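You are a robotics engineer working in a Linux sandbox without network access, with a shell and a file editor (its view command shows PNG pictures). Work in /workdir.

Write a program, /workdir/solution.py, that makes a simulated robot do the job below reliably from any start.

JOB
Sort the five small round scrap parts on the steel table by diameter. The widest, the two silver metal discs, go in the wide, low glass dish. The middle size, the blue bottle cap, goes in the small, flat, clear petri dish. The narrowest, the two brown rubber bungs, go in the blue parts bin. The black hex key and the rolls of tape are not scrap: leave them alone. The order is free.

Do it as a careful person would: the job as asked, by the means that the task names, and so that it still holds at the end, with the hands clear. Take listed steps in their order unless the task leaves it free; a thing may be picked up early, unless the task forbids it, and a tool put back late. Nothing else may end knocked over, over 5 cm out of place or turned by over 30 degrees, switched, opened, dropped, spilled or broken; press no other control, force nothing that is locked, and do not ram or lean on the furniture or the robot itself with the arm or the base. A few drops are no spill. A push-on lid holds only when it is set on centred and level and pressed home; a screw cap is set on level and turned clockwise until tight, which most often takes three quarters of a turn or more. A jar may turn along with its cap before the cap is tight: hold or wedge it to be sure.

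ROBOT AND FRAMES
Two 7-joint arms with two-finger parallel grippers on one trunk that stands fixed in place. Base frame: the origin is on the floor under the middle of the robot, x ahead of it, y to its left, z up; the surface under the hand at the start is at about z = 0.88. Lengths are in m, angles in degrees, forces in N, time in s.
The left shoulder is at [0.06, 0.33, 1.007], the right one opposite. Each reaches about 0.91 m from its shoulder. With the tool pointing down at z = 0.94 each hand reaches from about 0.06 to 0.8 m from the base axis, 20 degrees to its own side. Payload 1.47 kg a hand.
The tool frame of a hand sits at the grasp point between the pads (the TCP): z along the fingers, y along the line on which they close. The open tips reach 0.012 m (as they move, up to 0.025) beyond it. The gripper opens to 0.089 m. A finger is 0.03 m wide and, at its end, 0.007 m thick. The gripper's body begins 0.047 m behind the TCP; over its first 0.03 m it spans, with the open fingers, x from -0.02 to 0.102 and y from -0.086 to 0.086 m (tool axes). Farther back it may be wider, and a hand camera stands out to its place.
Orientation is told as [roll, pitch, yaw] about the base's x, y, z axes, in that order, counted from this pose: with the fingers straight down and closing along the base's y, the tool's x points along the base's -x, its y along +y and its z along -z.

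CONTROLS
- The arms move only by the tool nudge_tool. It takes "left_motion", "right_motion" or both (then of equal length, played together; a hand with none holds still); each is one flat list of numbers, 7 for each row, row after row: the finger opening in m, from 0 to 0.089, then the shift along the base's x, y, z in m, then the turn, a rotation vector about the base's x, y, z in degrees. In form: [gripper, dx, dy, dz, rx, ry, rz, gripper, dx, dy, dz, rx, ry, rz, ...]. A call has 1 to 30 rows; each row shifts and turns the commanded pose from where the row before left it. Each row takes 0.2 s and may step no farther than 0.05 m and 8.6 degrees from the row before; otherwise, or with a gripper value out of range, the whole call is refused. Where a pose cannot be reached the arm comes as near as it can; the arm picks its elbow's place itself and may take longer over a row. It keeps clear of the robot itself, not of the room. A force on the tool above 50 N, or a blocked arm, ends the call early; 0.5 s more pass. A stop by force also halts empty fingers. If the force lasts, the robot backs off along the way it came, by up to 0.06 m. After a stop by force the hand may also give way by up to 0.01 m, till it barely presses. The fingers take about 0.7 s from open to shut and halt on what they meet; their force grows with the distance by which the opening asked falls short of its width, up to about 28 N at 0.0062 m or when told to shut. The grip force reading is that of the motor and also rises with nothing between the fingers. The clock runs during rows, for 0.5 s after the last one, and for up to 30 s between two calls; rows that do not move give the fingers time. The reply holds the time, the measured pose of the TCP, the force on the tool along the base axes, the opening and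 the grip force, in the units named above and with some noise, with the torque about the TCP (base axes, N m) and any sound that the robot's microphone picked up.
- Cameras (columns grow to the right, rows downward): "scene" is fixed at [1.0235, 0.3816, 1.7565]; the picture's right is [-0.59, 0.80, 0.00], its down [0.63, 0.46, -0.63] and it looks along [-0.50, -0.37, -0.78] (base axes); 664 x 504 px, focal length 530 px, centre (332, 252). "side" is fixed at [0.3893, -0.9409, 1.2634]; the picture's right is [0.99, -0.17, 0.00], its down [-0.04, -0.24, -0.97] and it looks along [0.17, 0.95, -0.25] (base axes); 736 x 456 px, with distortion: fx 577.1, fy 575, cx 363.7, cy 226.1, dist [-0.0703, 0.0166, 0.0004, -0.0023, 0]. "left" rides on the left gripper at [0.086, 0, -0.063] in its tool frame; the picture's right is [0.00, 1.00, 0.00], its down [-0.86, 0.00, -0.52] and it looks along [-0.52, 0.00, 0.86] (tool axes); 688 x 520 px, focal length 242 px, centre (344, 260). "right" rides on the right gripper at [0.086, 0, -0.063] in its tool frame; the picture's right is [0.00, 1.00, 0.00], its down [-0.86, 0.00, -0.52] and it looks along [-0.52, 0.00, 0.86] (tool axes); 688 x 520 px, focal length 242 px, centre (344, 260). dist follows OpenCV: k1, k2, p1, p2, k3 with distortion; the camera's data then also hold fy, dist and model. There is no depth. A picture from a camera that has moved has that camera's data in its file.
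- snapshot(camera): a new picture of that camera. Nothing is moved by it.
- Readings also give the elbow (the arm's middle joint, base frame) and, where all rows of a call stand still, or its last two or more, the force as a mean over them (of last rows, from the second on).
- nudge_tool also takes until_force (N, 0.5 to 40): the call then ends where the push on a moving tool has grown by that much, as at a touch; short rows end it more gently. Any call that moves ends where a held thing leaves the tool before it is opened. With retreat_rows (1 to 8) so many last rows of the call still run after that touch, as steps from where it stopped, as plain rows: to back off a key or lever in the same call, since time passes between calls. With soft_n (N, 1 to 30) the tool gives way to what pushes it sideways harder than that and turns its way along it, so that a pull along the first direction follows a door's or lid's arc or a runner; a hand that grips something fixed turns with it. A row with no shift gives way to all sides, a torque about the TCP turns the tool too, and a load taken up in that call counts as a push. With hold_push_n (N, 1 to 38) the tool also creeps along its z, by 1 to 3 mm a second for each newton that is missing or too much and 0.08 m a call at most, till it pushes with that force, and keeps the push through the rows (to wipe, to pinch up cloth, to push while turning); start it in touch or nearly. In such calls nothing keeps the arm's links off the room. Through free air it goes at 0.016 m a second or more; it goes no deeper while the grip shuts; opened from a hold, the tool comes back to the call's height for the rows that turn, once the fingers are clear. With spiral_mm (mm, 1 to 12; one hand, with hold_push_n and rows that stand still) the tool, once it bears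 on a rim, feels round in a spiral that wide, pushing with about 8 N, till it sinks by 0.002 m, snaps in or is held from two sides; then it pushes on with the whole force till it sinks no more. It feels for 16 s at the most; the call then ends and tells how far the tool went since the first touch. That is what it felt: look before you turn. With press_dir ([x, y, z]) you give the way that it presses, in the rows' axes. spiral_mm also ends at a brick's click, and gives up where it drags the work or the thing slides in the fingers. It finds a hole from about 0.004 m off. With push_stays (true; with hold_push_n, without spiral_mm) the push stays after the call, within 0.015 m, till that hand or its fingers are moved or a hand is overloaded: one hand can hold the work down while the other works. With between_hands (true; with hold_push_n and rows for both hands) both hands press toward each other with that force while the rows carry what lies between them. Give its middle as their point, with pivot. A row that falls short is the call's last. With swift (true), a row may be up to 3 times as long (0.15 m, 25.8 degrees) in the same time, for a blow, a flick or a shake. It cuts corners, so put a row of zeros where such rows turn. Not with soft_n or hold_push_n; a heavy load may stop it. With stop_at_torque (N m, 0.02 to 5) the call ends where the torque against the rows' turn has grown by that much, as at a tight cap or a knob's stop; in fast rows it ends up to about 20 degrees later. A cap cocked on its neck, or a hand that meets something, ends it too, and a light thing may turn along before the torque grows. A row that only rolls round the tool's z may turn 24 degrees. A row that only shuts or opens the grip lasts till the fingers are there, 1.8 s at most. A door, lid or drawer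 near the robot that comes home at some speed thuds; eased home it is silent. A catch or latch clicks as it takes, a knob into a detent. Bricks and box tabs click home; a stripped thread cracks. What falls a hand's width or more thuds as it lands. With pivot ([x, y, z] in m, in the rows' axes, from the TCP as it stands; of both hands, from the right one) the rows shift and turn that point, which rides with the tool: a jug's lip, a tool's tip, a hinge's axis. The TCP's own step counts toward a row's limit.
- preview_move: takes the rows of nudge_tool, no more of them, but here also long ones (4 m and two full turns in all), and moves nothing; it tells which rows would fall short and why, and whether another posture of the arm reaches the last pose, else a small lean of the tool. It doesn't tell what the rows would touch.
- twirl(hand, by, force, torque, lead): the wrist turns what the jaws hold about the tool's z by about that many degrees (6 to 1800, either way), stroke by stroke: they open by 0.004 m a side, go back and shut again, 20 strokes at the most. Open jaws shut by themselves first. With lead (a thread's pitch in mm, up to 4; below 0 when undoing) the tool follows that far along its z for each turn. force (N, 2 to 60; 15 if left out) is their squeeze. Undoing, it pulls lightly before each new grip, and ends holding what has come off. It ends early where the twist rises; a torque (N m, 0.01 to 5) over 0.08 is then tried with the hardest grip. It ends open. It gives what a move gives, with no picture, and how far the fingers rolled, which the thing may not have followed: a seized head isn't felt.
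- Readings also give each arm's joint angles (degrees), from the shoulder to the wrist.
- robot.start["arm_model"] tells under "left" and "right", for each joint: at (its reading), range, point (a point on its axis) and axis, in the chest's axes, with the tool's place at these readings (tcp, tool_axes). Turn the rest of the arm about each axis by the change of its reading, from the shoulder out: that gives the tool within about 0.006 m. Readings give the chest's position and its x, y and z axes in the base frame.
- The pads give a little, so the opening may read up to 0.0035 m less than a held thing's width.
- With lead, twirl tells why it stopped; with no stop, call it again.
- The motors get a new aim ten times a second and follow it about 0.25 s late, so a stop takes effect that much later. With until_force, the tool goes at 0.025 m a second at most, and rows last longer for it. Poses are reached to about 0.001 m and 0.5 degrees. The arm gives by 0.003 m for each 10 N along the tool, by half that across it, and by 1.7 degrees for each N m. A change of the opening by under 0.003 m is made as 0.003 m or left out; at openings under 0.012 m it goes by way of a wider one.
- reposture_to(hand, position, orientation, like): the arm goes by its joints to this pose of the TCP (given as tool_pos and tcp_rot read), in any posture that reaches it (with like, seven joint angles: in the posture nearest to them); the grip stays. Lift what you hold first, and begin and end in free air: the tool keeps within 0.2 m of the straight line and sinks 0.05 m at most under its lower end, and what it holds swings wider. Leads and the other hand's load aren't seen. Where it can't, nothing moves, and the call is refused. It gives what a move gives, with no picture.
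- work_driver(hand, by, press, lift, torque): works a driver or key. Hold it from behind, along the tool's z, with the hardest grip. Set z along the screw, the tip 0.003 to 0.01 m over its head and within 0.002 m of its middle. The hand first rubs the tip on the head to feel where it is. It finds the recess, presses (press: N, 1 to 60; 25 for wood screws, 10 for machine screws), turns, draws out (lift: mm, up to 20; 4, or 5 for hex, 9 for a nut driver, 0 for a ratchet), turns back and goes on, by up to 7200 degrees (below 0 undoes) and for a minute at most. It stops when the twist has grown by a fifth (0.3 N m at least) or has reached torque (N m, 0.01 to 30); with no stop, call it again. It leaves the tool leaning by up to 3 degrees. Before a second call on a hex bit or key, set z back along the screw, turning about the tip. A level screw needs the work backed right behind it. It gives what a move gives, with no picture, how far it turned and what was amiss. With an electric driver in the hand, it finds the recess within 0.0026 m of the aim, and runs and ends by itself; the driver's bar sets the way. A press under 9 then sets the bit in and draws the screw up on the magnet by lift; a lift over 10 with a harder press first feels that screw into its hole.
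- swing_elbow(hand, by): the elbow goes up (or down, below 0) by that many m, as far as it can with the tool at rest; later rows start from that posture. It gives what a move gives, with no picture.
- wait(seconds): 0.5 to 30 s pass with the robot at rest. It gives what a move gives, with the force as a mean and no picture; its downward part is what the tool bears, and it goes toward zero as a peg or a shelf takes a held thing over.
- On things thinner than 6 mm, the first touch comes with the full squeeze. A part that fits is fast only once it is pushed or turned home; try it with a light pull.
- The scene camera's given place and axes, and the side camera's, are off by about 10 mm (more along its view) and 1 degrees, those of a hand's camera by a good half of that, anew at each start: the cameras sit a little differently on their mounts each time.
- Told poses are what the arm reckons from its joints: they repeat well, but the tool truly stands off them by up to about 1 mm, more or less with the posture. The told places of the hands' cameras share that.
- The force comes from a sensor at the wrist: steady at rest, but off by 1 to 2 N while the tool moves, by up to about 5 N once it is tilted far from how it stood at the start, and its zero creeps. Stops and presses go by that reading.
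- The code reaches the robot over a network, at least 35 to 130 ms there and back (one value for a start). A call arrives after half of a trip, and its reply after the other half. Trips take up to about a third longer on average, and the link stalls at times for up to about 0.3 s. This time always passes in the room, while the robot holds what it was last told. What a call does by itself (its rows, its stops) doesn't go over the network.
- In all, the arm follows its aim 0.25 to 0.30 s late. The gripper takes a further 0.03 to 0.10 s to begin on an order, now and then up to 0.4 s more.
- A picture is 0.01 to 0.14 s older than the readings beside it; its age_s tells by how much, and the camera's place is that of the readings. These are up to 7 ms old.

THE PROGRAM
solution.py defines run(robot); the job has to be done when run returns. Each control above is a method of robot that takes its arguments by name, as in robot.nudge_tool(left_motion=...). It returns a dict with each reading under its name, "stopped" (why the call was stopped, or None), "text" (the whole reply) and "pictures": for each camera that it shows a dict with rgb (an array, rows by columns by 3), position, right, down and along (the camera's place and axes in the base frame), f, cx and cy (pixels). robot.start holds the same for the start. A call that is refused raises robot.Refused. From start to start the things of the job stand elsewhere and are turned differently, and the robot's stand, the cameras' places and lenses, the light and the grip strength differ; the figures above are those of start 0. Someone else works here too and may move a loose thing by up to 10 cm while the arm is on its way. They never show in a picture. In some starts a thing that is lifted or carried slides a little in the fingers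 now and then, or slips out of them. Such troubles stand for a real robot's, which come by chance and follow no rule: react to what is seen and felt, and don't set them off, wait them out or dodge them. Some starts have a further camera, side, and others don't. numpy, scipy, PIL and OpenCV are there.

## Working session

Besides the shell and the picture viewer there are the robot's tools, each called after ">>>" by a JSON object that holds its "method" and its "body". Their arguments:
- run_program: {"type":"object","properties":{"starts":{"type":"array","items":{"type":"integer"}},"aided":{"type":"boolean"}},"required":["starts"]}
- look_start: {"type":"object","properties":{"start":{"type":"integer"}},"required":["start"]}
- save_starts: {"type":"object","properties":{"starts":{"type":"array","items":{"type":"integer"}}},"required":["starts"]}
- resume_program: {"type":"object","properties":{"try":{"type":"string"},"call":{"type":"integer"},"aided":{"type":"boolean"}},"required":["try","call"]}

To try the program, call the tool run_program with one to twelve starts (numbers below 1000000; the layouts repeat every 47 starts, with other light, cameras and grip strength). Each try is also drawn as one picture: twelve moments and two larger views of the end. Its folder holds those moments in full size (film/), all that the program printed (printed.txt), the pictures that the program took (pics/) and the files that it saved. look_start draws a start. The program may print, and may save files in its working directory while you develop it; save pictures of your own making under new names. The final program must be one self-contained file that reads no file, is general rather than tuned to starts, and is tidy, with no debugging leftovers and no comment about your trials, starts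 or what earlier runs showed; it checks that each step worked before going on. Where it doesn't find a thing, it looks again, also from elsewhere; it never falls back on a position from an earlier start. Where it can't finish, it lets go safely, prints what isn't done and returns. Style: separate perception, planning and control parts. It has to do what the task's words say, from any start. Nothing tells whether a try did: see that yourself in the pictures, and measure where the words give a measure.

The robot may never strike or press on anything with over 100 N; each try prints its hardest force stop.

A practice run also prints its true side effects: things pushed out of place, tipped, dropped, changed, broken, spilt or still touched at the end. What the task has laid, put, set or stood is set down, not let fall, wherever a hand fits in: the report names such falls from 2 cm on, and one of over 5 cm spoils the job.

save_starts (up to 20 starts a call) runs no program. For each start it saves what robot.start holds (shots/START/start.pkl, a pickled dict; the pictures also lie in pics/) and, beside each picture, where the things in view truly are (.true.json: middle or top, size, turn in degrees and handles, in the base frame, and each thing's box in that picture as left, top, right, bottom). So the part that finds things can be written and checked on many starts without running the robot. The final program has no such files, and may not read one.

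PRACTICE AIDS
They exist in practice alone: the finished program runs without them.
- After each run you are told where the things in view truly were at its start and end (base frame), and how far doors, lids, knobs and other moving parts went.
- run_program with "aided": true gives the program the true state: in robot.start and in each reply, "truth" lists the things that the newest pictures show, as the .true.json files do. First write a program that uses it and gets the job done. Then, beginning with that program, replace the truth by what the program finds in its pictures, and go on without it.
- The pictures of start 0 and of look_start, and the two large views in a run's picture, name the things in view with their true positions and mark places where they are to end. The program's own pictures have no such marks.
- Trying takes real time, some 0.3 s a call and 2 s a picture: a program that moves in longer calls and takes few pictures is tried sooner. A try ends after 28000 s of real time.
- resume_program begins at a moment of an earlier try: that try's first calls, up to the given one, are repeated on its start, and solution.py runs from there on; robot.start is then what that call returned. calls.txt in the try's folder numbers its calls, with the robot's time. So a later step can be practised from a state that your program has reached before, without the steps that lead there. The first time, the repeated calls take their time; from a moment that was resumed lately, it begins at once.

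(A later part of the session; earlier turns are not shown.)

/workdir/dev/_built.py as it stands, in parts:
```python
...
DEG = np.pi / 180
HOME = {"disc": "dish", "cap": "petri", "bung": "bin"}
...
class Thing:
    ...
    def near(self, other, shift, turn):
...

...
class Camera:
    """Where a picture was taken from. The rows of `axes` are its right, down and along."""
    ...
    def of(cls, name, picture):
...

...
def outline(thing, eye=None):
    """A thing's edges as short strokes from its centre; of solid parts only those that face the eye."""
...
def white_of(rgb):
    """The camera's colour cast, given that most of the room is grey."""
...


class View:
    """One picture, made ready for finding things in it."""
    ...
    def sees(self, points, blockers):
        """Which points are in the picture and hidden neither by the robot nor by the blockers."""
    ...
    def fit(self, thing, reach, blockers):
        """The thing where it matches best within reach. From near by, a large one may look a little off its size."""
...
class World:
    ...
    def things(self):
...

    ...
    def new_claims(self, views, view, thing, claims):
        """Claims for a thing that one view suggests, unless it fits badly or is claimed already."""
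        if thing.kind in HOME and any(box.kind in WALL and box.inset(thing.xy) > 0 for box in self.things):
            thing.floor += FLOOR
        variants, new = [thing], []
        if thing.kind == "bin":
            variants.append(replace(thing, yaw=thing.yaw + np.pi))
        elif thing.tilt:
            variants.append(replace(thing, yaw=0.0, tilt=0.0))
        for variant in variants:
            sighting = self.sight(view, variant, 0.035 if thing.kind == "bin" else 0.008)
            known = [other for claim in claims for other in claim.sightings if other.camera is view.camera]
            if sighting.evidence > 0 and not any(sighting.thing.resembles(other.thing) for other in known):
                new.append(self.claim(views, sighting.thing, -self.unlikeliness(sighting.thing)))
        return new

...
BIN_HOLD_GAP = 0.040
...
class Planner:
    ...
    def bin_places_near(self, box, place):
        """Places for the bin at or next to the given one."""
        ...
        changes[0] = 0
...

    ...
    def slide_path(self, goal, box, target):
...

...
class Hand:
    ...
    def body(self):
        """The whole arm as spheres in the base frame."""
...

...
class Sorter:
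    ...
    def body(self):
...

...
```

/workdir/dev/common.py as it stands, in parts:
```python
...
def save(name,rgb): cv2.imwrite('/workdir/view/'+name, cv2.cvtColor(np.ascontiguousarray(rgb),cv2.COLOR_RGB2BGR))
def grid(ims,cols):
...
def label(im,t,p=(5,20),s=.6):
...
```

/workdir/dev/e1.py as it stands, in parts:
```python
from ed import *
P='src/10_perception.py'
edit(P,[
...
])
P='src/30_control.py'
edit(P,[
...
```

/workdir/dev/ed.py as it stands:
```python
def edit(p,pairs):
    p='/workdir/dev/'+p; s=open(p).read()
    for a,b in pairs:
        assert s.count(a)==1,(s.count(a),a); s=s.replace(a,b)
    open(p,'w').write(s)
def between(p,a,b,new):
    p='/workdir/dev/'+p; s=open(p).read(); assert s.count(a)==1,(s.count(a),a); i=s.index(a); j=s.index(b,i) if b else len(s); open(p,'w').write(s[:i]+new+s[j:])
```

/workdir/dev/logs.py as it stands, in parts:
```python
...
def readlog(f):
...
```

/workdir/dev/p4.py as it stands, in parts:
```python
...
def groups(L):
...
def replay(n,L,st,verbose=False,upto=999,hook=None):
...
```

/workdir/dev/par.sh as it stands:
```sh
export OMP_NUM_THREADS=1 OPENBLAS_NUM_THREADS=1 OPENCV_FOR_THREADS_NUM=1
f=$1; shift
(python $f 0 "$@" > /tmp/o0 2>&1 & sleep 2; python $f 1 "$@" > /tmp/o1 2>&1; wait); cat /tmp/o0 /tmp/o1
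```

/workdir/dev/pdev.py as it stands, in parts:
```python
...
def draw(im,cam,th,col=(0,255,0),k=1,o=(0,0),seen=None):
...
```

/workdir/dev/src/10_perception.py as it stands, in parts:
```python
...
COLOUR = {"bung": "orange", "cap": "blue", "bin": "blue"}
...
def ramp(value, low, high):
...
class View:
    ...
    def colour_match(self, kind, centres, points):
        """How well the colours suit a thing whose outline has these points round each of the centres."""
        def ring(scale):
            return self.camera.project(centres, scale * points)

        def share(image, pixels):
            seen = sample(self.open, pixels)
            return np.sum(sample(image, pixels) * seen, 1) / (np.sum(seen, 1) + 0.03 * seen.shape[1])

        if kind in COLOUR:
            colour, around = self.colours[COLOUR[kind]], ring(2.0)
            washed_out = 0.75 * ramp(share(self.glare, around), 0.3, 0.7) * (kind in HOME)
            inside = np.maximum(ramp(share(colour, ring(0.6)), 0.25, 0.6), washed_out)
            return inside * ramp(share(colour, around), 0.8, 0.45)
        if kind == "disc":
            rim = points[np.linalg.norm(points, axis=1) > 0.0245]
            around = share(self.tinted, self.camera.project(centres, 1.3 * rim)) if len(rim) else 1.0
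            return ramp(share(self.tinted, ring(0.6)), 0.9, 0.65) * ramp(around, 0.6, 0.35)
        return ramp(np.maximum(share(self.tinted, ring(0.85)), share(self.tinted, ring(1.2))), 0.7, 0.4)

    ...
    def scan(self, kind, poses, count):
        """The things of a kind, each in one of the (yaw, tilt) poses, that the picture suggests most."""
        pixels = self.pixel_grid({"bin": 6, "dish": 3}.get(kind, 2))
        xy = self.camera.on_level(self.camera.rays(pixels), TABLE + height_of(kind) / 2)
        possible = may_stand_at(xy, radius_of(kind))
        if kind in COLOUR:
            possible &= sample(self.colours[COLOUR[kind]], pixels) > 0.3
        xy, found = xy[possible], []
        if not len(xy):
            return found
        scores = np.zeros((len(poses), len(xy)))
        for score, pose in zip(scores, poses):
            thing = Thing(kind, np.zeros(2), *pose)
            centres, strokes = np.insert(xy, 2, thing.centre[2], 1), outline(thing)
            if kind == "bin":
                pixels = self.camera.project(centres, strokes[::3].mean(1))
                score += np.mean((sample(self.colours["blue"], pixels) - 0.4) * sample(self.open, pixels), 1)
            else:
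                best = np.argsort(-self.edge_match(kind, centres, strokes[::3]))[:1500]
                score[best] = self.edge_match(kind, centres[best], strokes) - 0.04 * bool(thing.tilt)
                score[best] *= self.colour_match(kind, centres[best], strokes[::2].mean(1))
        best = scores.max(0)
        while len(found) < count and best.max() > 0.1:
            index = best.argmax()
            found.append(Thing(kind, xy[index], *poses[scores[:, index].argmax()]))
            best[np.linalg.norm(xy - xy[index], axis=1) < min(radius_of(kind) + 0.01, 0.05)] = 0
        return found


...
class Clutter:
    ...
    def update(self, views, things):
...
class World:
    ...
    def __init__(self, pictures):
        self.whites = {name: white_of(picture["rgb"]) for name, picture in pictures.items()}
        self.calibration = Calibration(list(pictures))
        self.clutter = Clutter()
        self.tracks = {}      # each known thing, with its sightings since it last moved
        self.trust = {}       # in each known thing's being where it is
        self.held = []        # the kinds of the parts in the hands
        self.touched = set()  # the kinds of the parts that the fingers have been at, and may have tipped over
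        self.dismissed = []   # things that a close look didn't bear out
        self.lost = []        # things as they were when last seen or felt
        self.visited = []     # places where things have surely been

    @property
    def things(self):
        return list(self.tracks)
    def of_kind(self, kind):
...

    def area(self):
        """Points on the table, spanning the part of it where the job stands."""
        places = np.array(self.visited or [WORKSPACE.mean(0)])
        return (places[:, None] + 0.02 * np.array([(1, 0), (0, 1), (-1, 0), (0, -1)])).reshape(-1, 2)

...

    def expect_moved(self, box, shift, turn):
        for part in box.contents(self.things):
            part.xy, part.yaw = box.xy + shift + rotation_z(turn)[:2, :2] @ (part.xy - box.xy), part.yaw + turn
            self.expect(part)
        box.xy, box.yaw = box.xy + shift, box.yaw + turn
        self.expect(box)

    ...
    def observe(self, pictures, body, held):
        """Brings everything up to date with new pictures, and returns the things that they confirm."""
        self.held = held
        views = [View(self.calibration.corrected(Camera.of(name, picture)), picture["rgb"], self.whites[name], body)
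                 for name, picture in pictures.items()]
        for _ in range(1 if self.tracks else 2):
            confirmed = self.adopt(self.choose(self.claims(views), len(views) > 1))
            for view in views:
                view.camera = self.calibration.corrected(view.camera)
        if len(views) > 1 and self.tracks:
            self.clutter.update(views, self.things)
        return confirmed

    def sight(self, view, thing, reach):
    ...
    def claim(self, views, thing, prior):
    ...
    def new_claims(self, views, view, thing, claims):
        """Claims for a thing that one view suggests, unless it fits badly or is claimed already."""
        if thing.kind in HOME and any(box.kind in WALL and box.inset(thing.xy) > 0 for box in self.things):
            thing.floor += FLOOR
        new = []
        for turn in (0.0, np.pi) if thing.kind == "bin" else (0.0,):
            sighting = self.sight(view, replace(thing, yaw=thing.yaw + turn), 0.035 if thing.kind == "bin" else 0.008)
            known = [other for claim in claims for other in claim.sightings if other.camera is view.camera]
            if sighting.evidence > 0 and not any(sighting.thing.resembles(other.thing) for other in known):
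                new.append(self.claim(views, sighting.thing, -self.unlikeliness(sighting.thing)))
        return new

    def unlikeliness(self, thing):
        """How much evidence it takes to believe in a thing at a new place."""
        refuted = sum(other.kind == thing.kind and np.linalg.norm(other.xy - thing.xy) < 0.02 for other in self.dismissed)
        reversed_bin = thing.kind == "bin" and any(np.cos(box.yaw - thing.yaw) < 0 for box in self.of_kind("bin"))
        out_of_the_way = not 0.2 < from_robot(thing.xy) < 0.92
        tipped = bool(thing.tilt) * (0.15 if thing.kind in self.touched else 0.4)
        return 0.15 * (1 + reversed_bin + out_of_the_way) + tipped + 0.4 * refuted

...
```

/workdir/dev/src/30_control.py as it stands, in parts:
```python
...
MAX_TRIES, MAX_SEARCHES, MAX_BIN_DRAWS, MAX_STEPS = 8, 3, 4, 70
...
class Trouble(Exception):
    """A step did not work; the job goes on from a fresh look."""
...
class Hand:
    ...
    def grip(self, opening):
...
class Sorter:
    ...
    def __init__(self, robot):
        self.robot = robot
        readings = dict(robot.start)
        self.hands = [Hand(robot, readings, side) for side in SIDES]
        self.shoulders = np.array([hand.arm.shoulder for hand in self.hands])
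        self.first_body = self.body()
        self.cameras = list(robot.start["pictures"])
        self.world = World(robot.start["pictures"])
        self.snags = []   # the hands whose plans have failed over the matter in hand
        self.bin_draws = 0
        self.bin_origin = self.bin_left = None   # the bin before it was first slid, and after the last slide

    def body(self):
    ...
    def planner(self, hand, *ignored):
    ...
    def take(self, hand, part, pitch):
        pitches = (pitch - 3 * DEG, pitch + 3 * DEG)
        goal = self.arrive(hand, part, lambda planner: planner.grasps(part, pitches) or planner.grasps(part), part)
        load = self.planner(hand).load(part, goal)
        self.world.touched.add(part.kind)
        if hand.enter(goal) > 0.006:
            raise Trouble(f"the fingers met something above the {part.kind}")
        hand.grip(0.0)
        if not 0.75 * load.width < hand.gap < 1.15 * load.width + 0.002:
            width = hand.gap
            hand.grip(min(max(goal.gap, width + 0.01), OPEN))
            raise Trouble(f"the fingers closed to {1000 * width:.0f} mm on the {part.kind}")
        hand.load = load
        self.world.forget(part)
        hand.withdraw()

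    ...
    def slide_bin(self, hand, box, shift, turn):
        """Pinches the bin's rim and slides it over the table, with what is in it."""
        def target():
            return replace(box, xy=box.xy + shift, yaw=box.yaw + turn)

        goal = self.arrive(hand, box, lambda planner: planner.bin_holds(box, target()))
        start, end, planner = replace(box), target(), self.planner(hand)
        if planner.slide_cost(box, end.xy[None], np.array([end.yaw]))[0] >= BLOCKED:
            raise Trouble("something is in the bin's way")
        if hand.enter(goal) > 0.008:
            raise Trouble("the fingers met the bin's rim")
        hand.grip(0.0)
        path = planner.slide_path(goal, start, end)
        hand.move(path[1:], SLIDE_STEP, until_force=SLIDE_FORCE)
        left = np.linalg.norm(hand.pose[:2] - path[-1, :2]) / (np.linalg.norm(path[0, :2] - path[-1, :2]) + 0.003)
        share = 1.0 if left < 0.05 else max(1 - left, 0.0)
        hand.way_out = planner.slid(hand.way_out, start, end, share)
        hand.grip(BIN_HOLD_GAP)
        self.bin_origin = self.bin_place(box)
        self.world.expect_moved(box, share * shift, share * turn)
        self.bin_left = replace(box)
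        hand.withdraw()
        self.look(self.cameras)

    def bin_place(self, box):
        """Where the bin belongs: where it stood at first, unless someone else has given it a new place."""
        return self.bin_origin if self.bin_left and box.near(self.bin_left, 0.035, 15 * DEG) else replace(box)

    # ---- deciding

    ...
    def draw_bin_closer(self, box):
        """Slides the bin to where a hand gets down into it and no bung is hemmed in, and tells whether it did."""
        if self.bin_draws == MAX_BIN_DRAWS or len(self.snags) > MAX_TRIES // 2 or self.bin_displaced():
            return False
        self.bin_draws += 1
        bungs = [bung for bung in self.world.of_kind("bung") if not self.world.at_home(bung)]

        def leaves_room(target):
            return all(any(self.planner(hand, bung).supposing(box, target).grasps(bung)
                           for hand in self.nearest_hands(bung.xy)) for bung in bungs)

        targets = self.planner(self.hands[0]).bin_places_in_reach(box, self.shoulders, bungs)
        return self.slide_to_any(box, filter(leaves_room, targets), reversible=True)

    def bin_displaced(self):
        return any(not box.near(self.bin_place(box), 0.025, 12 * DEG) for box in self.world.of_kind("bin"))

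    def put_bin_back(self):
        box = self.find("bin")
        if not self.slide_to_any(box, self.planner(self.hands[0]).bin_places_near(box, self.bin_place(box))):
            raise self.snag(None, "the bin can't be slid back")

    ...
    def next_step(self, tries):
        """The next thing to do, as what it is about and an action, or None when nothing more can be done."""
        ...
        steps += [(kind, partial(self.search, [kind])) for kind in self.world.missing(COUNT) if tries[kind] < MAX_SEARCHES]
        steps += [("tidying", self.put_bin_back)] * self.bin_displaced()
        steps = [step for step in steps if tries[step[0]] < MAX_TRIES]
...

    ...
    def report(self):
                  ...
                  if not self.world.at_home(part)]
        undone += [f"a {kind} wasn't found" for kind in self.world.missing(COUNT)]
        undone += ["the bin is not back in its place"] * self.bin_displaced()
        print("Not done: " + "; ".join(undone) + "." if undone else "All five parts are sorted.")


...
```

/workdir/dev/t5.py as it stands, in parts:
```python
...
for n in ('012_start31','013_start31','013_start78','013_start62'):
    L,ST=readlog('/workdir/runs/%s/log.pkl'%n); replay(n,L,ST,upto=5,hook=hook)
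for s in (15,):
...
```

```bash
cd /workdir/dev; python - <<'E'
from ed import *
edit('src/10_perception.py',[
("""        self.visited = []     # places where things have surely been
""","""        self.visited = []     # places where things have surely been
        self.facing = 0.0     # what speaks for the bin's low front being at the end where it is taken to be
        self.bin_origin = None   # the bin as it stood before it was first slid
"""),
("""    def area(self):
        \"\"\"Points on""","""    def bin_displaced(self):
        return any(self.bin_origin and not box.near(self.bin_origin, 0.025, 12 * DEG) for box in self.of_kind("bin"))

    def area(self):
        \"\"\"Points on"""),
("""    def expect_moved(self, box, shift, turn):
""","""    def expect_moved(self, box, shift, turn):
        self.bin_origin = self.bin_origin or replace(box)
"""),
("""        if len(views) > 1 and self.tracks:
            self.clutter.update(views, self.things)
        return confirmed
""",'''        for box in self.of_kind("bin"):
            self.check_facing(views, box)
        if len(views) > 1 and self.tracks:
            self.clutter.update(views, self.things)
        return confirmed

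    def check_facing(self, views, box):
        """Reverses the bin if all pictures so far put its low front at the other end. Close ones count for little."""
        fronts, backs = (self.claim(views, replace(box, yaw=box.yaw + turn), 0.0).sightings for turn in (0.0, np.pi))
        for front, back in zip(fronts, backs):
            limit = 0.15 - 0.11 * front.closeness
            self.facing += np.clip(min(front.weight, back.weight) * (front.match - back.match), -limit, limit)
        if self.facing < 0:
            for thing in filter(None, (box, self.bin_origin)):
                thing.yaw += np.pi
        self.facing = min(abs(self.facing), 1.0)
'''),
('''        variants, new = [thing], []
        if thing.kind == "bin":
            variants.append(replace(thing, yaw=thing.yaw + np.pi))
        elif thing.tilt:
            variants.append(replace(thing, yaw=0.0, tilt=0.0))
        for variant in variants:
''','''        new = []
        for variant in self.variants(thing):
'''),
('''    def unlikeliness(self, thing):''','''    def variants(self, thing):
        """The poses that a suggested thing may truly have. A known bin keeps its front toward the same side."""
        if thing.kind != "bin":
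            return [thing] + [replace(thing, yaw=0.0, tilt=0.0)] * bool(thing.tilt)
        known = [box for box in self.lost + self.things if box.kind == "bin"][-1:]
        return [replace(thing, yaw=yaw) for yaw in (thing.yaw, thing.yaw + np.pi)
                if all(np.cos(yaw - box.yaw) > 0 for box in known)]

    def unlikeliness(self, thing):'''),
("""        reversed_bin = thing.kind == "bin" and any(np.cos(box.yaw - thing.yaw) < 0 for box in self.of_kind("bin"))
""",""),
("0.15 * (1 + reversed_bin + out_of_the_way)","0.15 * (1 + out_of_the_way)"),
])
edit('src/30_control.py',[
("""        self.bin_origin = self.bin_left = None   # the bin before it was first slid, and after the last slide
""","""        self.bin_left = None   # the bin as the last slide should have left it
"""),
("""        hand.grip(0.0)
        path = planner.slide_path(goal, start, end)
""","""        hand.grip(0.0)
        if hand.gap < 0.001:
            hand.grip(BIN_HOLD_GAP)
            raise Trouble("the fingers missed the bin's rim")
        path = planner.slide_path(goal, start, end)
"""),
("""        self.bin_origin = self.bin_place(box)
""",""),
('''    def bin_place(self, box):
        """Where the bin belongs: where it stood at first, unless someone else has given it a new place."""
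        return self.bin_origin if self.bin_left and box.near(self.bin_left, 0.035, 15 * DEG) else replace(box)

''',''),
("""        if self.bin_draws == MAX_BIN_DRAWS or len(self.snags) > MAX_TRIES // 2 or self.bin_displaced():
""","""        drawn = self.world.bin_displaced() and box.near(self.bin_left, 0.035, 15 * DEG)
        if drawn or self.bin_draws == MAX_BIN_DRAWS or len(self.snags) > MAX_TRIES // 2:
"""),
("""    def bin_displaced(self):
        return any(not box.near(self.bin_place(box), 0.025, 12 * DEG) for box in self.world.of_kind("bin"))

""",""),
("bin_places_near(box, self.bin_place(box))","bin_places_near(box, self.world.bin_origin)"),
("""self.put_bin_back)] * self.bin_displaced()""","""self.put_bin_back)] * self.world.bin_displaced()"""),
("""its place"] * self.bin_displaced()""","""its place"] * self.world.bin_displaced()"""),
])
E
cat stub.py; cat rec.py
```

```text
def ramp(value, low, high): return np.clip((value - low) / (high - low), 0, 1)
KIND={'blank flange':'disc','crystallising dish':'dish','cap':'cap','petri dish':'petri','rubber bung':'bung','parts bin':'bin'}
TRUTH=[]
class TrueClutter:
    def __init__(s,truth):
        cap=[t for t in truth if t['name']=='cap'][0]; y=cap['yaw']; R=rotation_z(np.radians(y))[:2,:2]; o=np.array(cap['centre'][:2])
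        s.box=Thing('bin',o+R@[-.327,.357],np.radians(y-11)); s.cyl=[(o+R@[.345,.004],.062,.05),(o+R@[-.41,.52],.06,.31)]; s.o,s.R=o,R
    def shrink(s,c): pass
    def distance(s,P):
        d=box_distance(s.box.local(P),(0,0,0),(.08,.07,.35))
        for c,r,h in s.cyl:
            d=np.minimum(d,box_distance(np.c_[np.linalg.norm(P[:,:2]-c,axis=1),P[:,2]-.88],(0,0),(r,h)))
        return d
Clutter=None
class World:
    def __init__(s,p): s.things=[]; s.clutter=None; s.held=[]; s.spots=[]; s.touched=set()
    def observe(s,pictures,body,held):
        s.held=held; out=[]
        if s.clutter is None: s.clutter=TrueClutter(TRUTH)
        for t in TRUTH:
            if t['name'] not in KIND: continue
            k=KIND[t['name']]; xy=np.array(t['centre'][:2])
            if not .85<t['centre'][2]-t['size'][2]/2<.9: continue
            c=sorted([x for x in s.of_kind(k) if x not in out],key=lambda x:np.linalg.norm(x.xy-xy))
            if c and np.linalg.norm(c[0].xy-xy)<.02: x=c[0]
            elif s.missing([k]): x=Thing(k,xy); s.things.append(x)
            else:
                others=[np.array(u['centre'][:2]) for u in TRUTH if u['name']==t['name'] and u is not t]
                c=[x for x in c if all(np.linalg.norm(x.xy-o)>.02 for o in others)]
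                if not c: continue
                x=c[0]; print('   MOVED',k,x.xy,xy)
            x.xy=xy; x.yaw=np.radians(t['yaw']) if k=='bin' else 0.; out.append(x)
            if t['tilt']>20 and k in HOME: print('   TILTED',t); x.tilt=min(REST_TILTS[k],key=lambda a:abs(a-np.radians(t['tilt']))); x.yaw=np.radians(t['yaw'])
        if not s.spots: s.spots=[t.xy.copy() for t in s.things]
        return out
    def of_kind(s,k): return [t for t in s.things if t.kind==k]
    def missing(s,kinds): return [k for k in kinds if len(s.of_kind(k))+s.held.count(k)<COUNT[k]]
    def places_to_search(s,kinds): return s.spots
    def middle(s): return np.array([*np.mean(s.spots,0),TABLE])
    def area(s): return (np.array(s.spots)[:,None]+.02*np.array([(1,0),(0,1),(-1,0),(0,-1)])).reshape(-1,2)
    def forget(s,t): s.things=[x for x in s.things if x is not t]
    dismiss=forget
    def expect(s,t): s.things.append(t); s.held=[]
    def at_home(s,p): return any(c.inset(p.xy)>0 for c in s.of_kind(HOME[p.kind]))
    def expect_moved(s,box,shift,turn):
        for t in s.things:
            if t is not box and box.inset(t.xy)>0: t.xy=box.xy+shift+rotation_z(turn)[:2,:2]@(t.xy-box.xy)
        box.xy=box.xy+shift; box.yaw+=turn

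import pickle as _pk, time as _tm, traceback as _tb, sys as _sys
_OUT=None; _print=print
def _log(*a): _print(*a,file=_OUT or _sys.stdout,flush=True)
def print(*a):
    _print(*a)
    if _OUT: _log(*a)
class _Rec:
    def __init__(s,robot):
        s._r=robot; s.start=robot.start; s.Refused=robot.Refused; s.log=[]; s.last=dict(robot.start); s.n=0
        s._truth(robot.start,True)
        for c,p in robot.start['pictures'].items(): s._pic(c,p,robot.start)
    def _truth(s,r,new):
        if 'TRUTH' in globals() and 'truth' in r:
            if new: TRUTH[:]=r['truth']
    def _pic(s,c,p,r):
        q={k:v for k,v in p.items() if k!='rgb'}; q['png']=cv2.imencode('.png',p['rgb'])[1]
        s.log.append(('pic',c,q,{k:v for k,v in s.last.items() if k not in('pictures','text','truth','arm_model')},r.get('truth')))
    def __getattr__(s,name):
        f=getattr(s._r,name)
        def g(**k):
            r=f(**k); s.n+=1; _CALLS.append((name,k,{a:b for a,b in r.items() if a!='pictures'},len(s.log)))
            if name=='snapshot':
                s._pic(k['camera'],r['pictures'][k['camera']],r); s._truth(r,True); _log('  #%d snap'%s.n,k['camera'],'pic',len(s.log)-1)
            else:
                s.last.update(r); h='left' if 'left_motion' in k or k.get('hand')=='left' else 'right'
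                m=k.get(h+'_motion',[0])
                _log('  #%d %s %s n%d g%.3f%s t%.0f'%(s.n,name[:5],h[0],len(m)//7,m[0],' F' if 'until_force' in k else '',r['time']),r[h+'_tool_pos'],np.round(r[h+'_joint angles']).astype(int).tolist(),'gap',r[h+'_finger_gap'],'F',r[h+'_wrist_force'],r['stopped'] or '', ' / '.join(l for l in r['text'].split('\n') if 'sound' in l.lower() or 'heard' in l.lower()))
            return r
        return g
_CALLS=[]
_d=lambda x: '%s(%.3f,%.3f%s)'%(x.kind,*x.xy,',%.0f,%.0f'%(np.degrees(x.yaw),np.degrees(x.tilt)) if x.tilt or x.kind=='bin' else '') if isinstance(x,Thing) else x.side if isinstance(x,Hand) else 'goal c%.1f d%.0f %s %s'%(x.cost,x.drop*1000,x.final[:3].round(3),np.degrees(x.final[3:]).round()) if isinstance(x,Goal) else str(np.round(x,3)) if isinstance(x,float) or isinstance(x,np.ndarray) and x.ndim==1 else ''
_N=Counter()
def _trace(cls,name):
    f=getattr(cls,name)
    def g(self,*a,**k):
        _N[name]+=1
        if name!='observe': _log(name,*[_d(x) for x in a],'cpu %.0f'%_tm.process_time())
        r=f(self,*a,**k)
        if name=='best_transfer': _log('  ->',r and (r.hand.side,round(r.cost,1),round(r.drop*1000),round(np.degrees(r.pitch))))
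        if name=='observe' and _OUT:
            _log('  seen',*['*'*(t in r)+_d(t) for t in self.things])
            if len(a[0])>1: _MAPS.append(self.clutter.heights.astype(np.float16))
        return r
    setattr(cls,name,g)
_MAPS=[]
for _n in('sort','take','set_down','put_aside','slide_bin','best_transfer','recover','survey','look_closely','put_bin_back','draw_bin_closer','hand_over','search'): _trace(Sorter,_n)
for _n in('enter','swing'): _trace(Hand,_n)
_trace(World,'observe')
_run=run
def run(robot):
    global _OUT
    real=getattr(robot,'fake',None) is not True
    if real: _OUT=open('trace.txt','w')
    r=_Rec(robot)
    try: _run(r)
    except Exception: print(_tb.format_exc())
    if real:
        print('calls',r.n,'t %.0f cpu %.0f'%(r.last['time'],_tm.process_time()),*['%s %d'%(k,_N[k]) for k in('take','slide_bin','hand_over','look_closely','recover','swing') if _N[k]])
        _pk.dump((r.log,{k:v for k,v in robot.start.items() if k!='pictures'}),open('log.pkl','wb')); _pk.dump((_CALLS,_MAPS),open('calls.pkl','wb'))
```

```bash
cd /workdir/dev; python - <<'E'
from ed import *
edit('stub.py',[("s.touched=set()\n","s.touched=set(); s.bin_origin=None\n    def bin_displaced(s): return any(s.bin_origin and not b.near(s.bin_origin,.025,12*DEG) for b in s.of_kind('bin'))\n"),
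("    def expect_moved(s,box,shift,turn):\n","    def expect_moved(s,box,shift,turn):\n        s.bin_origin=s.bin_origin or replace(box)\n")])
E
cat > t7.py <<'E'
from p4 import *
ims=[]
for f in ('015_start79','015_start51'):
    L,st=readlog('/workdir/runs/%s/log.pkl'%f); W={}; n=0
    for i,G in groups(L):
        r=G[-1][2]; T=[t for e in G for t in e[3]]; b=[t for t in things(T) if t.kind=='bin']
        for e in G: W.setdefault(e[0],S.white_of(e[1]['rgb']))
        if not b or len(G)>1: continue
        e=G[0]; v=S.View(S.Camera.of(e[0],e[1]),e[1]['rgb'],W[e[0]],body(st,r,T))
        a,c=(v.fit(S.replace(b[0],yaw=b[0].yaw+k),.015,[]) for k in (0,np.pi))
        if min(a.weight,c.weight)*(a.match-c.match)<-.3 and n<1:
            n+=1
            for x in (a,c):
                im=cv2.resize(e[1]['rgb'],None,fx=1.3,fy=1.3); pts=x.thing.centre+S.outline(x.thing).mean(1)
                draw(im,v.camera,x.thing,k=1.3,seen=v.sees(pts,[x.thing])); ims.append(label(im,'%s %d m %.2f sh %.2f'%(f,i,x.match,x.share)))
save('a.png',grid(ims,2))
E
python t7.py
```

```text
(no output)
```

View /workdir/view/a.png

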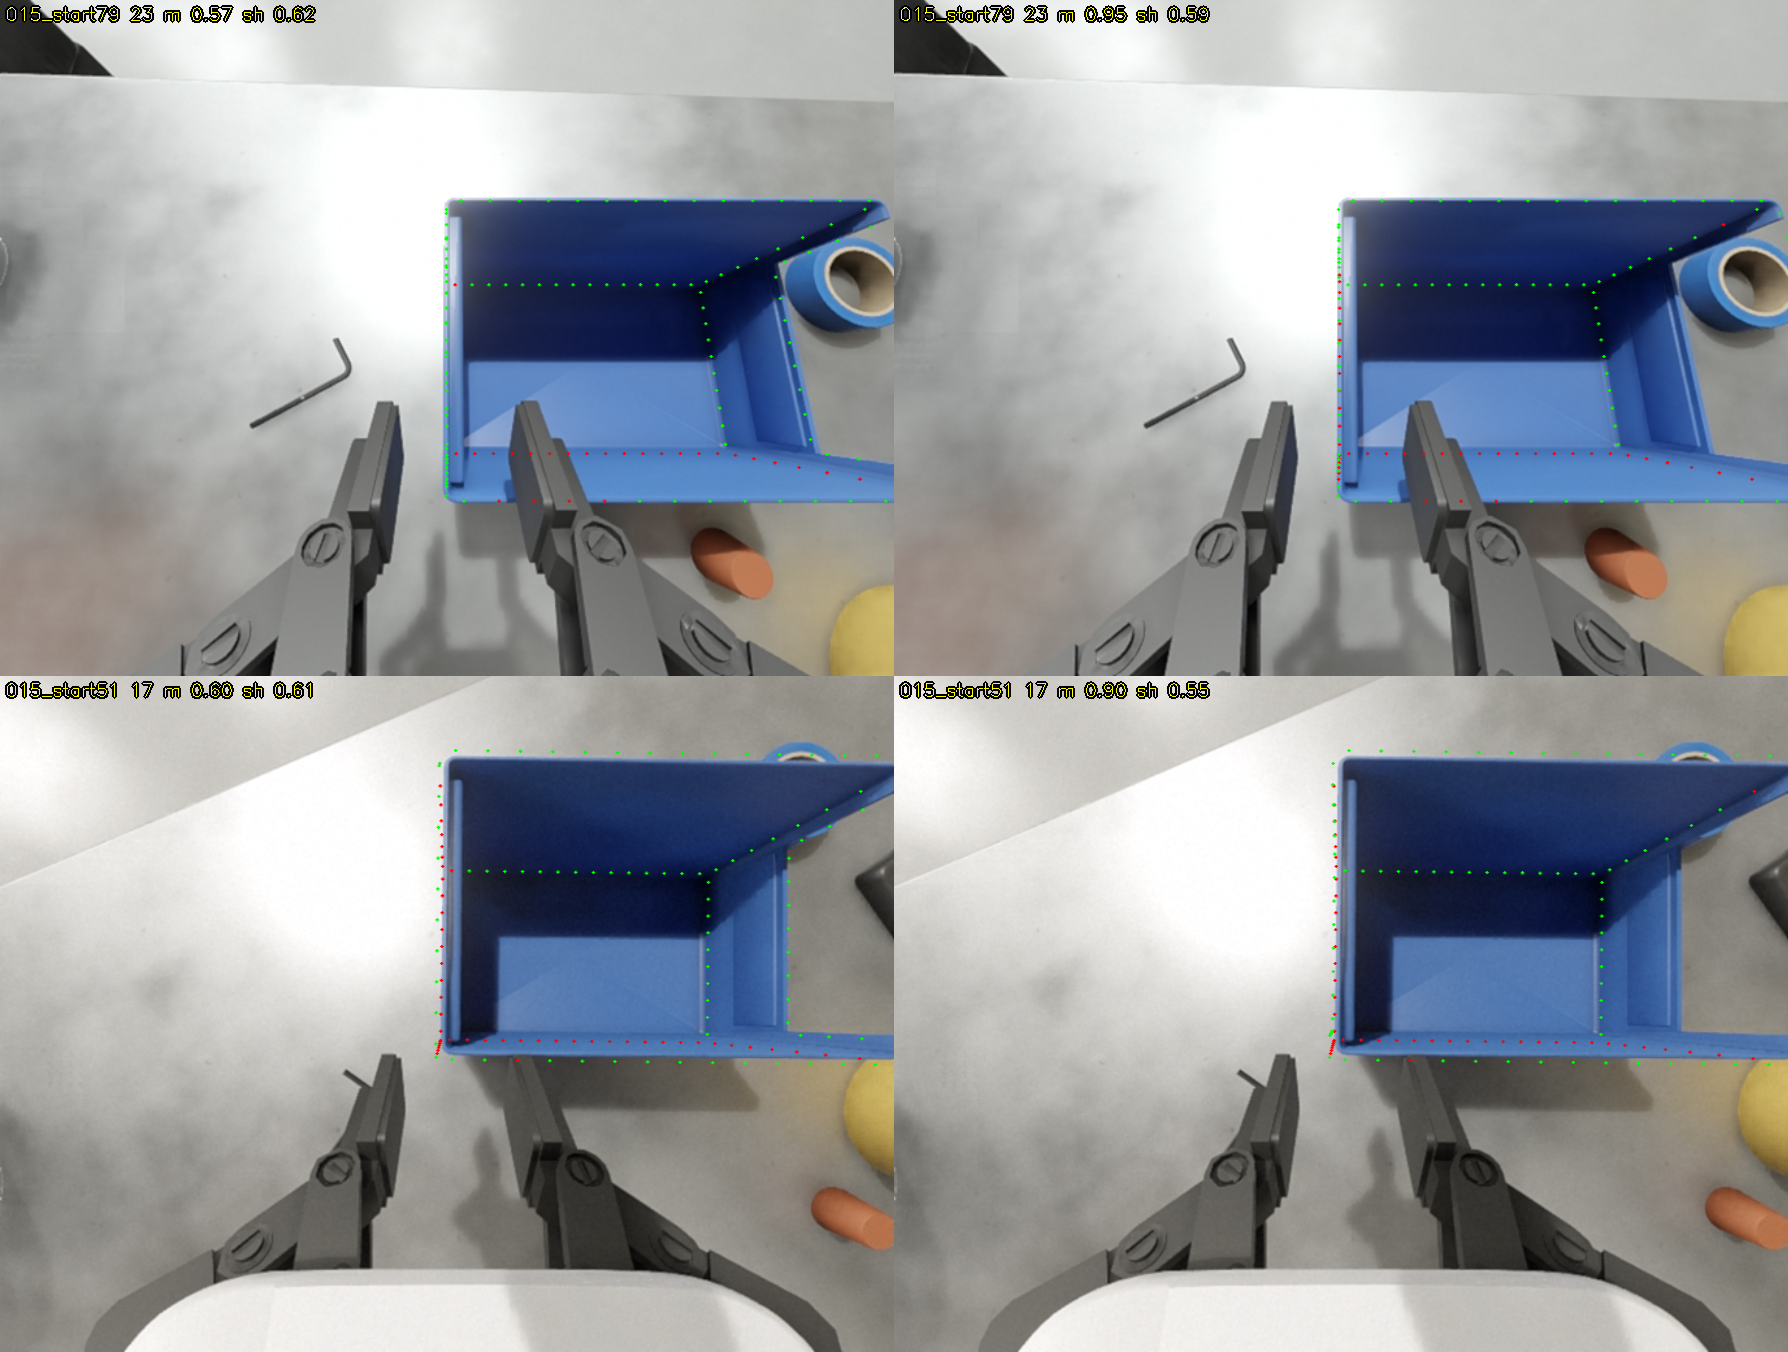

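```bash
cd /workdir/dev; python - <<'E'
from ed import *
edit('src/10_perception.py',[
("""        if kind in COLOUR:
            colour, around = self.colours[COLOUR[kind]], ring(2.0)
            washed_out = 0.75 * ramp(share(self.glare, around), 0.3, 0.7) * (kind in HOME)
""","""        if kind == "bin":
            return ramp(share(self.colours["blue"], ring(0.6)), 0.25, 0.6)
        if kind in COLOUR:
            colour, around = self.colours[COLOUR[kind]], ring(2.0)
            washed_out = 0.75 * ramp(share(self.glare, around), 0.3, 0.7)
""")])
E
sh par.sh t6.py
```

```text
014_start10 [sc+17 ri+16 le+3 si+1] [sc+17 ri+19 le+0 si+1] +62 +33 [sc+17 ri+4 le+9 si+1] +24 +30 +61 +74 [sc+16 ri+4 le+9 si+0]
014_start12 [sc+24 ri+14 le+8 si+9] [sc+24 ri+12 si+5] +2 +45 [sc+21 ri+37 si+1] +59 +51 +49 +47 +42 [sc+16 ri+46 si+5] [sc+24 ri+13 si+6]
014_start14 [sc+8 ri+11 le+9 si+5] [sc+8 le+7 si+5] +7 +0 +0 -7 [sc+6 ri+2 le+15 si+4] +34 +36 +56 +47 +17 [sc+8 le-2 si+4] [sc+8 si+4]
014_start65 [sc+11 ri+5 le+3 si+10] [sc+13 le+13 si+10] +1 +0 -2 +52 +51 +59 +52 [sc+12 le+13 si+9]
014_start7 [sc+10 ri+13 le+14 si+20] [sc+10 si+20] +58 [sc+13 ri+54 si+7] +52 +39 +52 +52 +52 +35 +60 [sc+11 ri+54 si+17] [sc+10 si+19]
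015_start109 [sc+9 ri+0 le+12 si+19] [sc+10 ri+29 si+19] [sc+9 ri+29 si+19] +1 +46 +39 +52 +53 [sc+9 ri+28 si+18]
015_start125 [sc+8 ri+11 le-2 si+13] [sc+9 ri+19 si+12] +60 +52 +60 +55 [sc+8 ri+19 si+12]
015_start53 [sc+19 ri+18 le+9 si+19] [sc+19 ri+24 si+19] +38 [sc+10 ri+46 le+11 si+17] [sc+14 ri+7 le+12 si+16] +58 +48 +38 +42 +33 +34 [sc+16 ri+7 le+12 si+15] +64 [sc+12 ri+55 le+9 si+10] [sc+15 ri+24 le+13 si+19]
015_start64 [sc+23 ri+9 le+8 si+13] [sc+23 si+13] [sc+24 le+12 si+14] [sc+23 le+12 si+13] +42 +52 +38 [sc+18 le+64 si+14] +3 +41 +46 +51 +40 +43 +24 +47 [sc+23 le+49 si+16] [sc+24 si+14]
015_start70 [sc+10 ri+9 le+6 si+10] [sc+10 si+10] +21 [sc+7 le+39 si+7] +45 +51 +46 +43 +44 [sc+9 le+16 si+6] [sc+8 si+10]
015_start77 [sc+12 ri+7 le+1 si+16] [sc+12 ri+5 si+17] +0 +37 +30 +28 +21 [sc+14 ri+9 le+12 si+17]
014_start11 [sc+15 ri+9 le+6 si+3] [sc+15 ri+4 le+23 si+5] +3 +39 +40 +54 +7 +49 +6 [sc+19 ri+4 le+2 si+4] +41 +33 +59 [sc+12 ri+8 le+55 si+2] [sc+14 ri+3 si+4]
014_start13 [sc+27 ri+14 le+4 si+16] [sc+28 ri+29 le+6 si+15] [sc+28 ri+29 le+6 si+15] [sc+27 ri+30 le+6 si+15] +51 +49 -1 +45 +44 +3 +3 [sc+28 ri+30 le+5 si+15] +2 +3 [sc+27 ri+30 le+6 si+14] +3 +3 [sc+28 ri+29 le+6 si+15] [sc+27 ri+29 le+5 si+15]
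014_start49 [sc+27 ri-2 le+0 si+15] [sc+26 ri+2 si+15] +2 +3 [sc+27 ri+2 le+14 si+15] +0 +59 +54 +61 +61 [sc+27 ri+3 si+15]
014_start66 [sc+16 ri+3 le+5 si+8] [sc+16 ri+15 le+24 si+9] +4 +0 +0 +59 +50 +36 +50 [sc+16 ri+15 le+24 si+7]
014_start8 [sc+13 ri+3 le+15 si+17] [sc+13 si+17] +37 [sc+10 le+44 si+10] +28 +26 [sc+13 le+29 si+10] +33 +46 +43 [sc+13 le+35 si+14] [sc+14 le+9 si+17]
015_start112 [sc+21 ri+8 le+2 si+3] [sc+21 le+17 si+3] -3 +51 +41 +42 [sc+21 le+11 si+3] +52 +54 [sc+21 le+12 si+3]
015_start51 [sc+10 ri+12 le+1 si+17] [sc+10 ri+1 le+6 si+17] -1 -1 [sc+10 si+11] +31 [sc+18 ri+32 si+14] +56 +58 +45 +62 [sc+20 ri+1 si+13]
015_start60 [sc+22 ri+17 le+7 si+19] [sc+23 ri+4 le+0 si+18] +56 +46 +2 +53 +43 [sc+20 ri+3 le+4 si+18]
015_start69 [sc+1 ri+1 le+12 si+4] [sc+1 si+3] +0 +41 +36 +50 [sc+3 ri+0 le+47 si-4] +58 +67 +55 +50 +52 [sc+3 ri+48 si+5] [sc+3 si+2]
015_start71 [sc+14 ri+14 le+6 si-3] [sc+14 ri+2 si-3] +0 +0 +27 +27 +33 +43 [sc+15 ri+2 le+11 si-3]
015_start79 [sc+17 ri+5 le+15 si+9] [sc+18 si+9] [sc+17 le+24 si+9] -2 -2 [sc+19 le+24 si+9] +37 +60 +36 [sc+14 ri+71 le+17 si+1] -2 +52 [sc+15 ri+62 le+19] +3 [sc+20 ri+9 le+20 si+5] +47 +54 +0 +45 +42 +13 [sc+14 ri-6 le+9 si+8] [sc+17 ri+11 le+24 si+9]
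```

```bash
cd /workdir/dev; python - <<'E'
from ed import *
edit('src/10_perception.py',[
('''        """Reverses the bin if all pictures so far put its low front at the other end. Close ones count for little."""''',
'''        """Reverses the bin if the pictures so far, all in all, put its low front at the other end."""'''),
("""        for front, back in zip(fronts, backs):
            limit = 0.15 - 0.11 * front.closeness
            self.facing += np.clip(min(front.weight, back.weight) * (front.match - back.match), -limit, limit)
""","""        self.facing += sum(min(a.weight, b.weight) * (a.match - b.match) for a, b in zip(fronts, backs))
""")])
E
cat > t8.py <<'E'
from p4 import *
import glob
for j,f in enumerate(sorted(glob.glob('/workdir/runs/015_*/log.pkl'))):
    if j%2==int(sys.argv[1]): replay(f.split('/')[-2],*readlog(f))
E
sh par.sh t8.py | cut -c1-250; sh par.sh p4.py s | grep -E "MISS|YAW|FALSE|TILT|rror"
```

```text
015_start109 t18 overview 5 4 4 2 | close 1 1 1 2 2 2 2 2 2 2 1 2 1 3 2 1 2 |
015_start125 t14 overview 5 4 2 | close 2 2 2 0 2 1 1 1 1 1 2 1 1 1 0 |
015_start53 t33 overview 2 3 2 2 2 2 3 | close 2 2 2 1 1 1 2 0 0 2 2 1 1 1 1 1 2 1 1 1 | 33:UNCONF bung 36:MISS bung[0.889 0.06 ] 41:MISS bung[0.951 0.035] 45:MISS bung[0.951 0.035]
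015_start64 t32 overview 6 4 2 2 2 1 2 | close 1 1 1 0 0 1 1 1 1 0 1 0 0 2 1 0 1 1 0 1 0 1 1 0 1 0 1 | 22:UNCONF dish
015_start70 t20 overview 5 4 3 3 4 | close 1 2 2 1 2 1 1 2 1 1 2 1 2 1 2 1 1 |
015_start77 t15 overview 7 4 2 | close 2 2 1 2 1 1 2 1 2 1 4 0 1 2 2 | 0:MISS bin[ 0.829 -0.073]
015_start112 t25 overview 3 3 3 2 | close 1 2 1 1 1 1 1 1 1 0 0 0 0 1 1 1 |
015_start51 t22 overview 2 2 2 1 2 | close 1 1 1 2 1 1 1 1 1 0 1 1 0 1 1 | 17:UNCONF bung 18:UNCONF bung 23:UNCONF bung
015_start60 t15 overview 4 2 1 | close 0 1 0 1 1 1 1 1 1 1 1 1 0 1 2 |
015_start69 t23 overview 6 4 3 3 3 | close 1 1 1 0 0 1 1 0 0 2 1 0 1 2 3 2 | 17:UNCONF disc 18:UNCONF disc 19:UNCONF disc
015_start71 t17 overview 7 4 2 | close 1 1 0 0 2 0 0 1 1 2 3 1 1 2 2 |
015_start79 t38 overview 4 2 2 2 2 4 2 2 2 | close 1 0 1 1 1 1 1 1 1 1 2 2 2 2 2 2 2 2 1 1 0 1 1 1 1 | 30:UNCONF bung
s17 t8 overview 7 | close | 0:MISS disc[0.721 0.227]
s19 t8 overview 8 | close | 0:MISS disc[0.651 0.156]
s49 t9 overview 9 | close | 0:MISS disc[0.686 0.191]
```

```bash
cd /workdir/dev; ls; wc -l src/*; cat fk.sh; cat build.py
```

```text
_built.py
_truth.py
build.py
cal.pkl
cc.py
common.py
e1.py
ed.py
fake.py
fk.sh
kin.py
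lay.py
logs.py
maps.py
mk.py
ov.py
p1.py
p2.py
p3.py
p3r.py
p3v.py
p4.py
p5.py
p6.py
par.sh
pcal.py
pdev.py
pet.py
pet2.py
pet3.py
probe_head.py
rec.py
rp.py
sing.py
src
src_bak1
src_bak2
src_bak3
src_bak4
stub.py
t1.py
t10.py
t11.py
t12.py
t13.py
t14.py
t15.py
t2.py
t3.py
t4.py
t5.py
t6.py
t7.py
t8.py
t9.py
tbin.py
tbin2.py
tbin3.py
tlay.py
tplan.py
   213 src/00_base.py
   673 src/10_perception.py
   755 src/20_planning.py
   532 src/30_control.py
  2173 total
export OMP_NUM_THREADS=1 OPENBLAS_NUM_THREADS=1; cd /workdir/dev
(python fake.py q $(seq 0 2 34) > /tmp/f0 2>&1 & sleep 3; python fake.py q $(seq 1 2 33) > /tmp/f1 2>&1; wait); cat /tmp/f0 /tmp/f1 | sort -n
import sys,glob
def text(mode):
    rd=lambda f:open('/workdir/dev/'+f).read()
    if mode=='truth': return rd('src/00_base.py')+rd('stub.py')+rd('src/20_planning.py')+rd('src/30_control.py')+rd('rec.py')
    s=''.join(open(f).read() for f in sorted(glob.glob('/workdir/dev/src/*.py')))
    return s+rd('rec.py') if mode=='rec' else s
if __name__=='__main__': open('/workdir/solution.py','w').write(text(sys.argv[1]))
```

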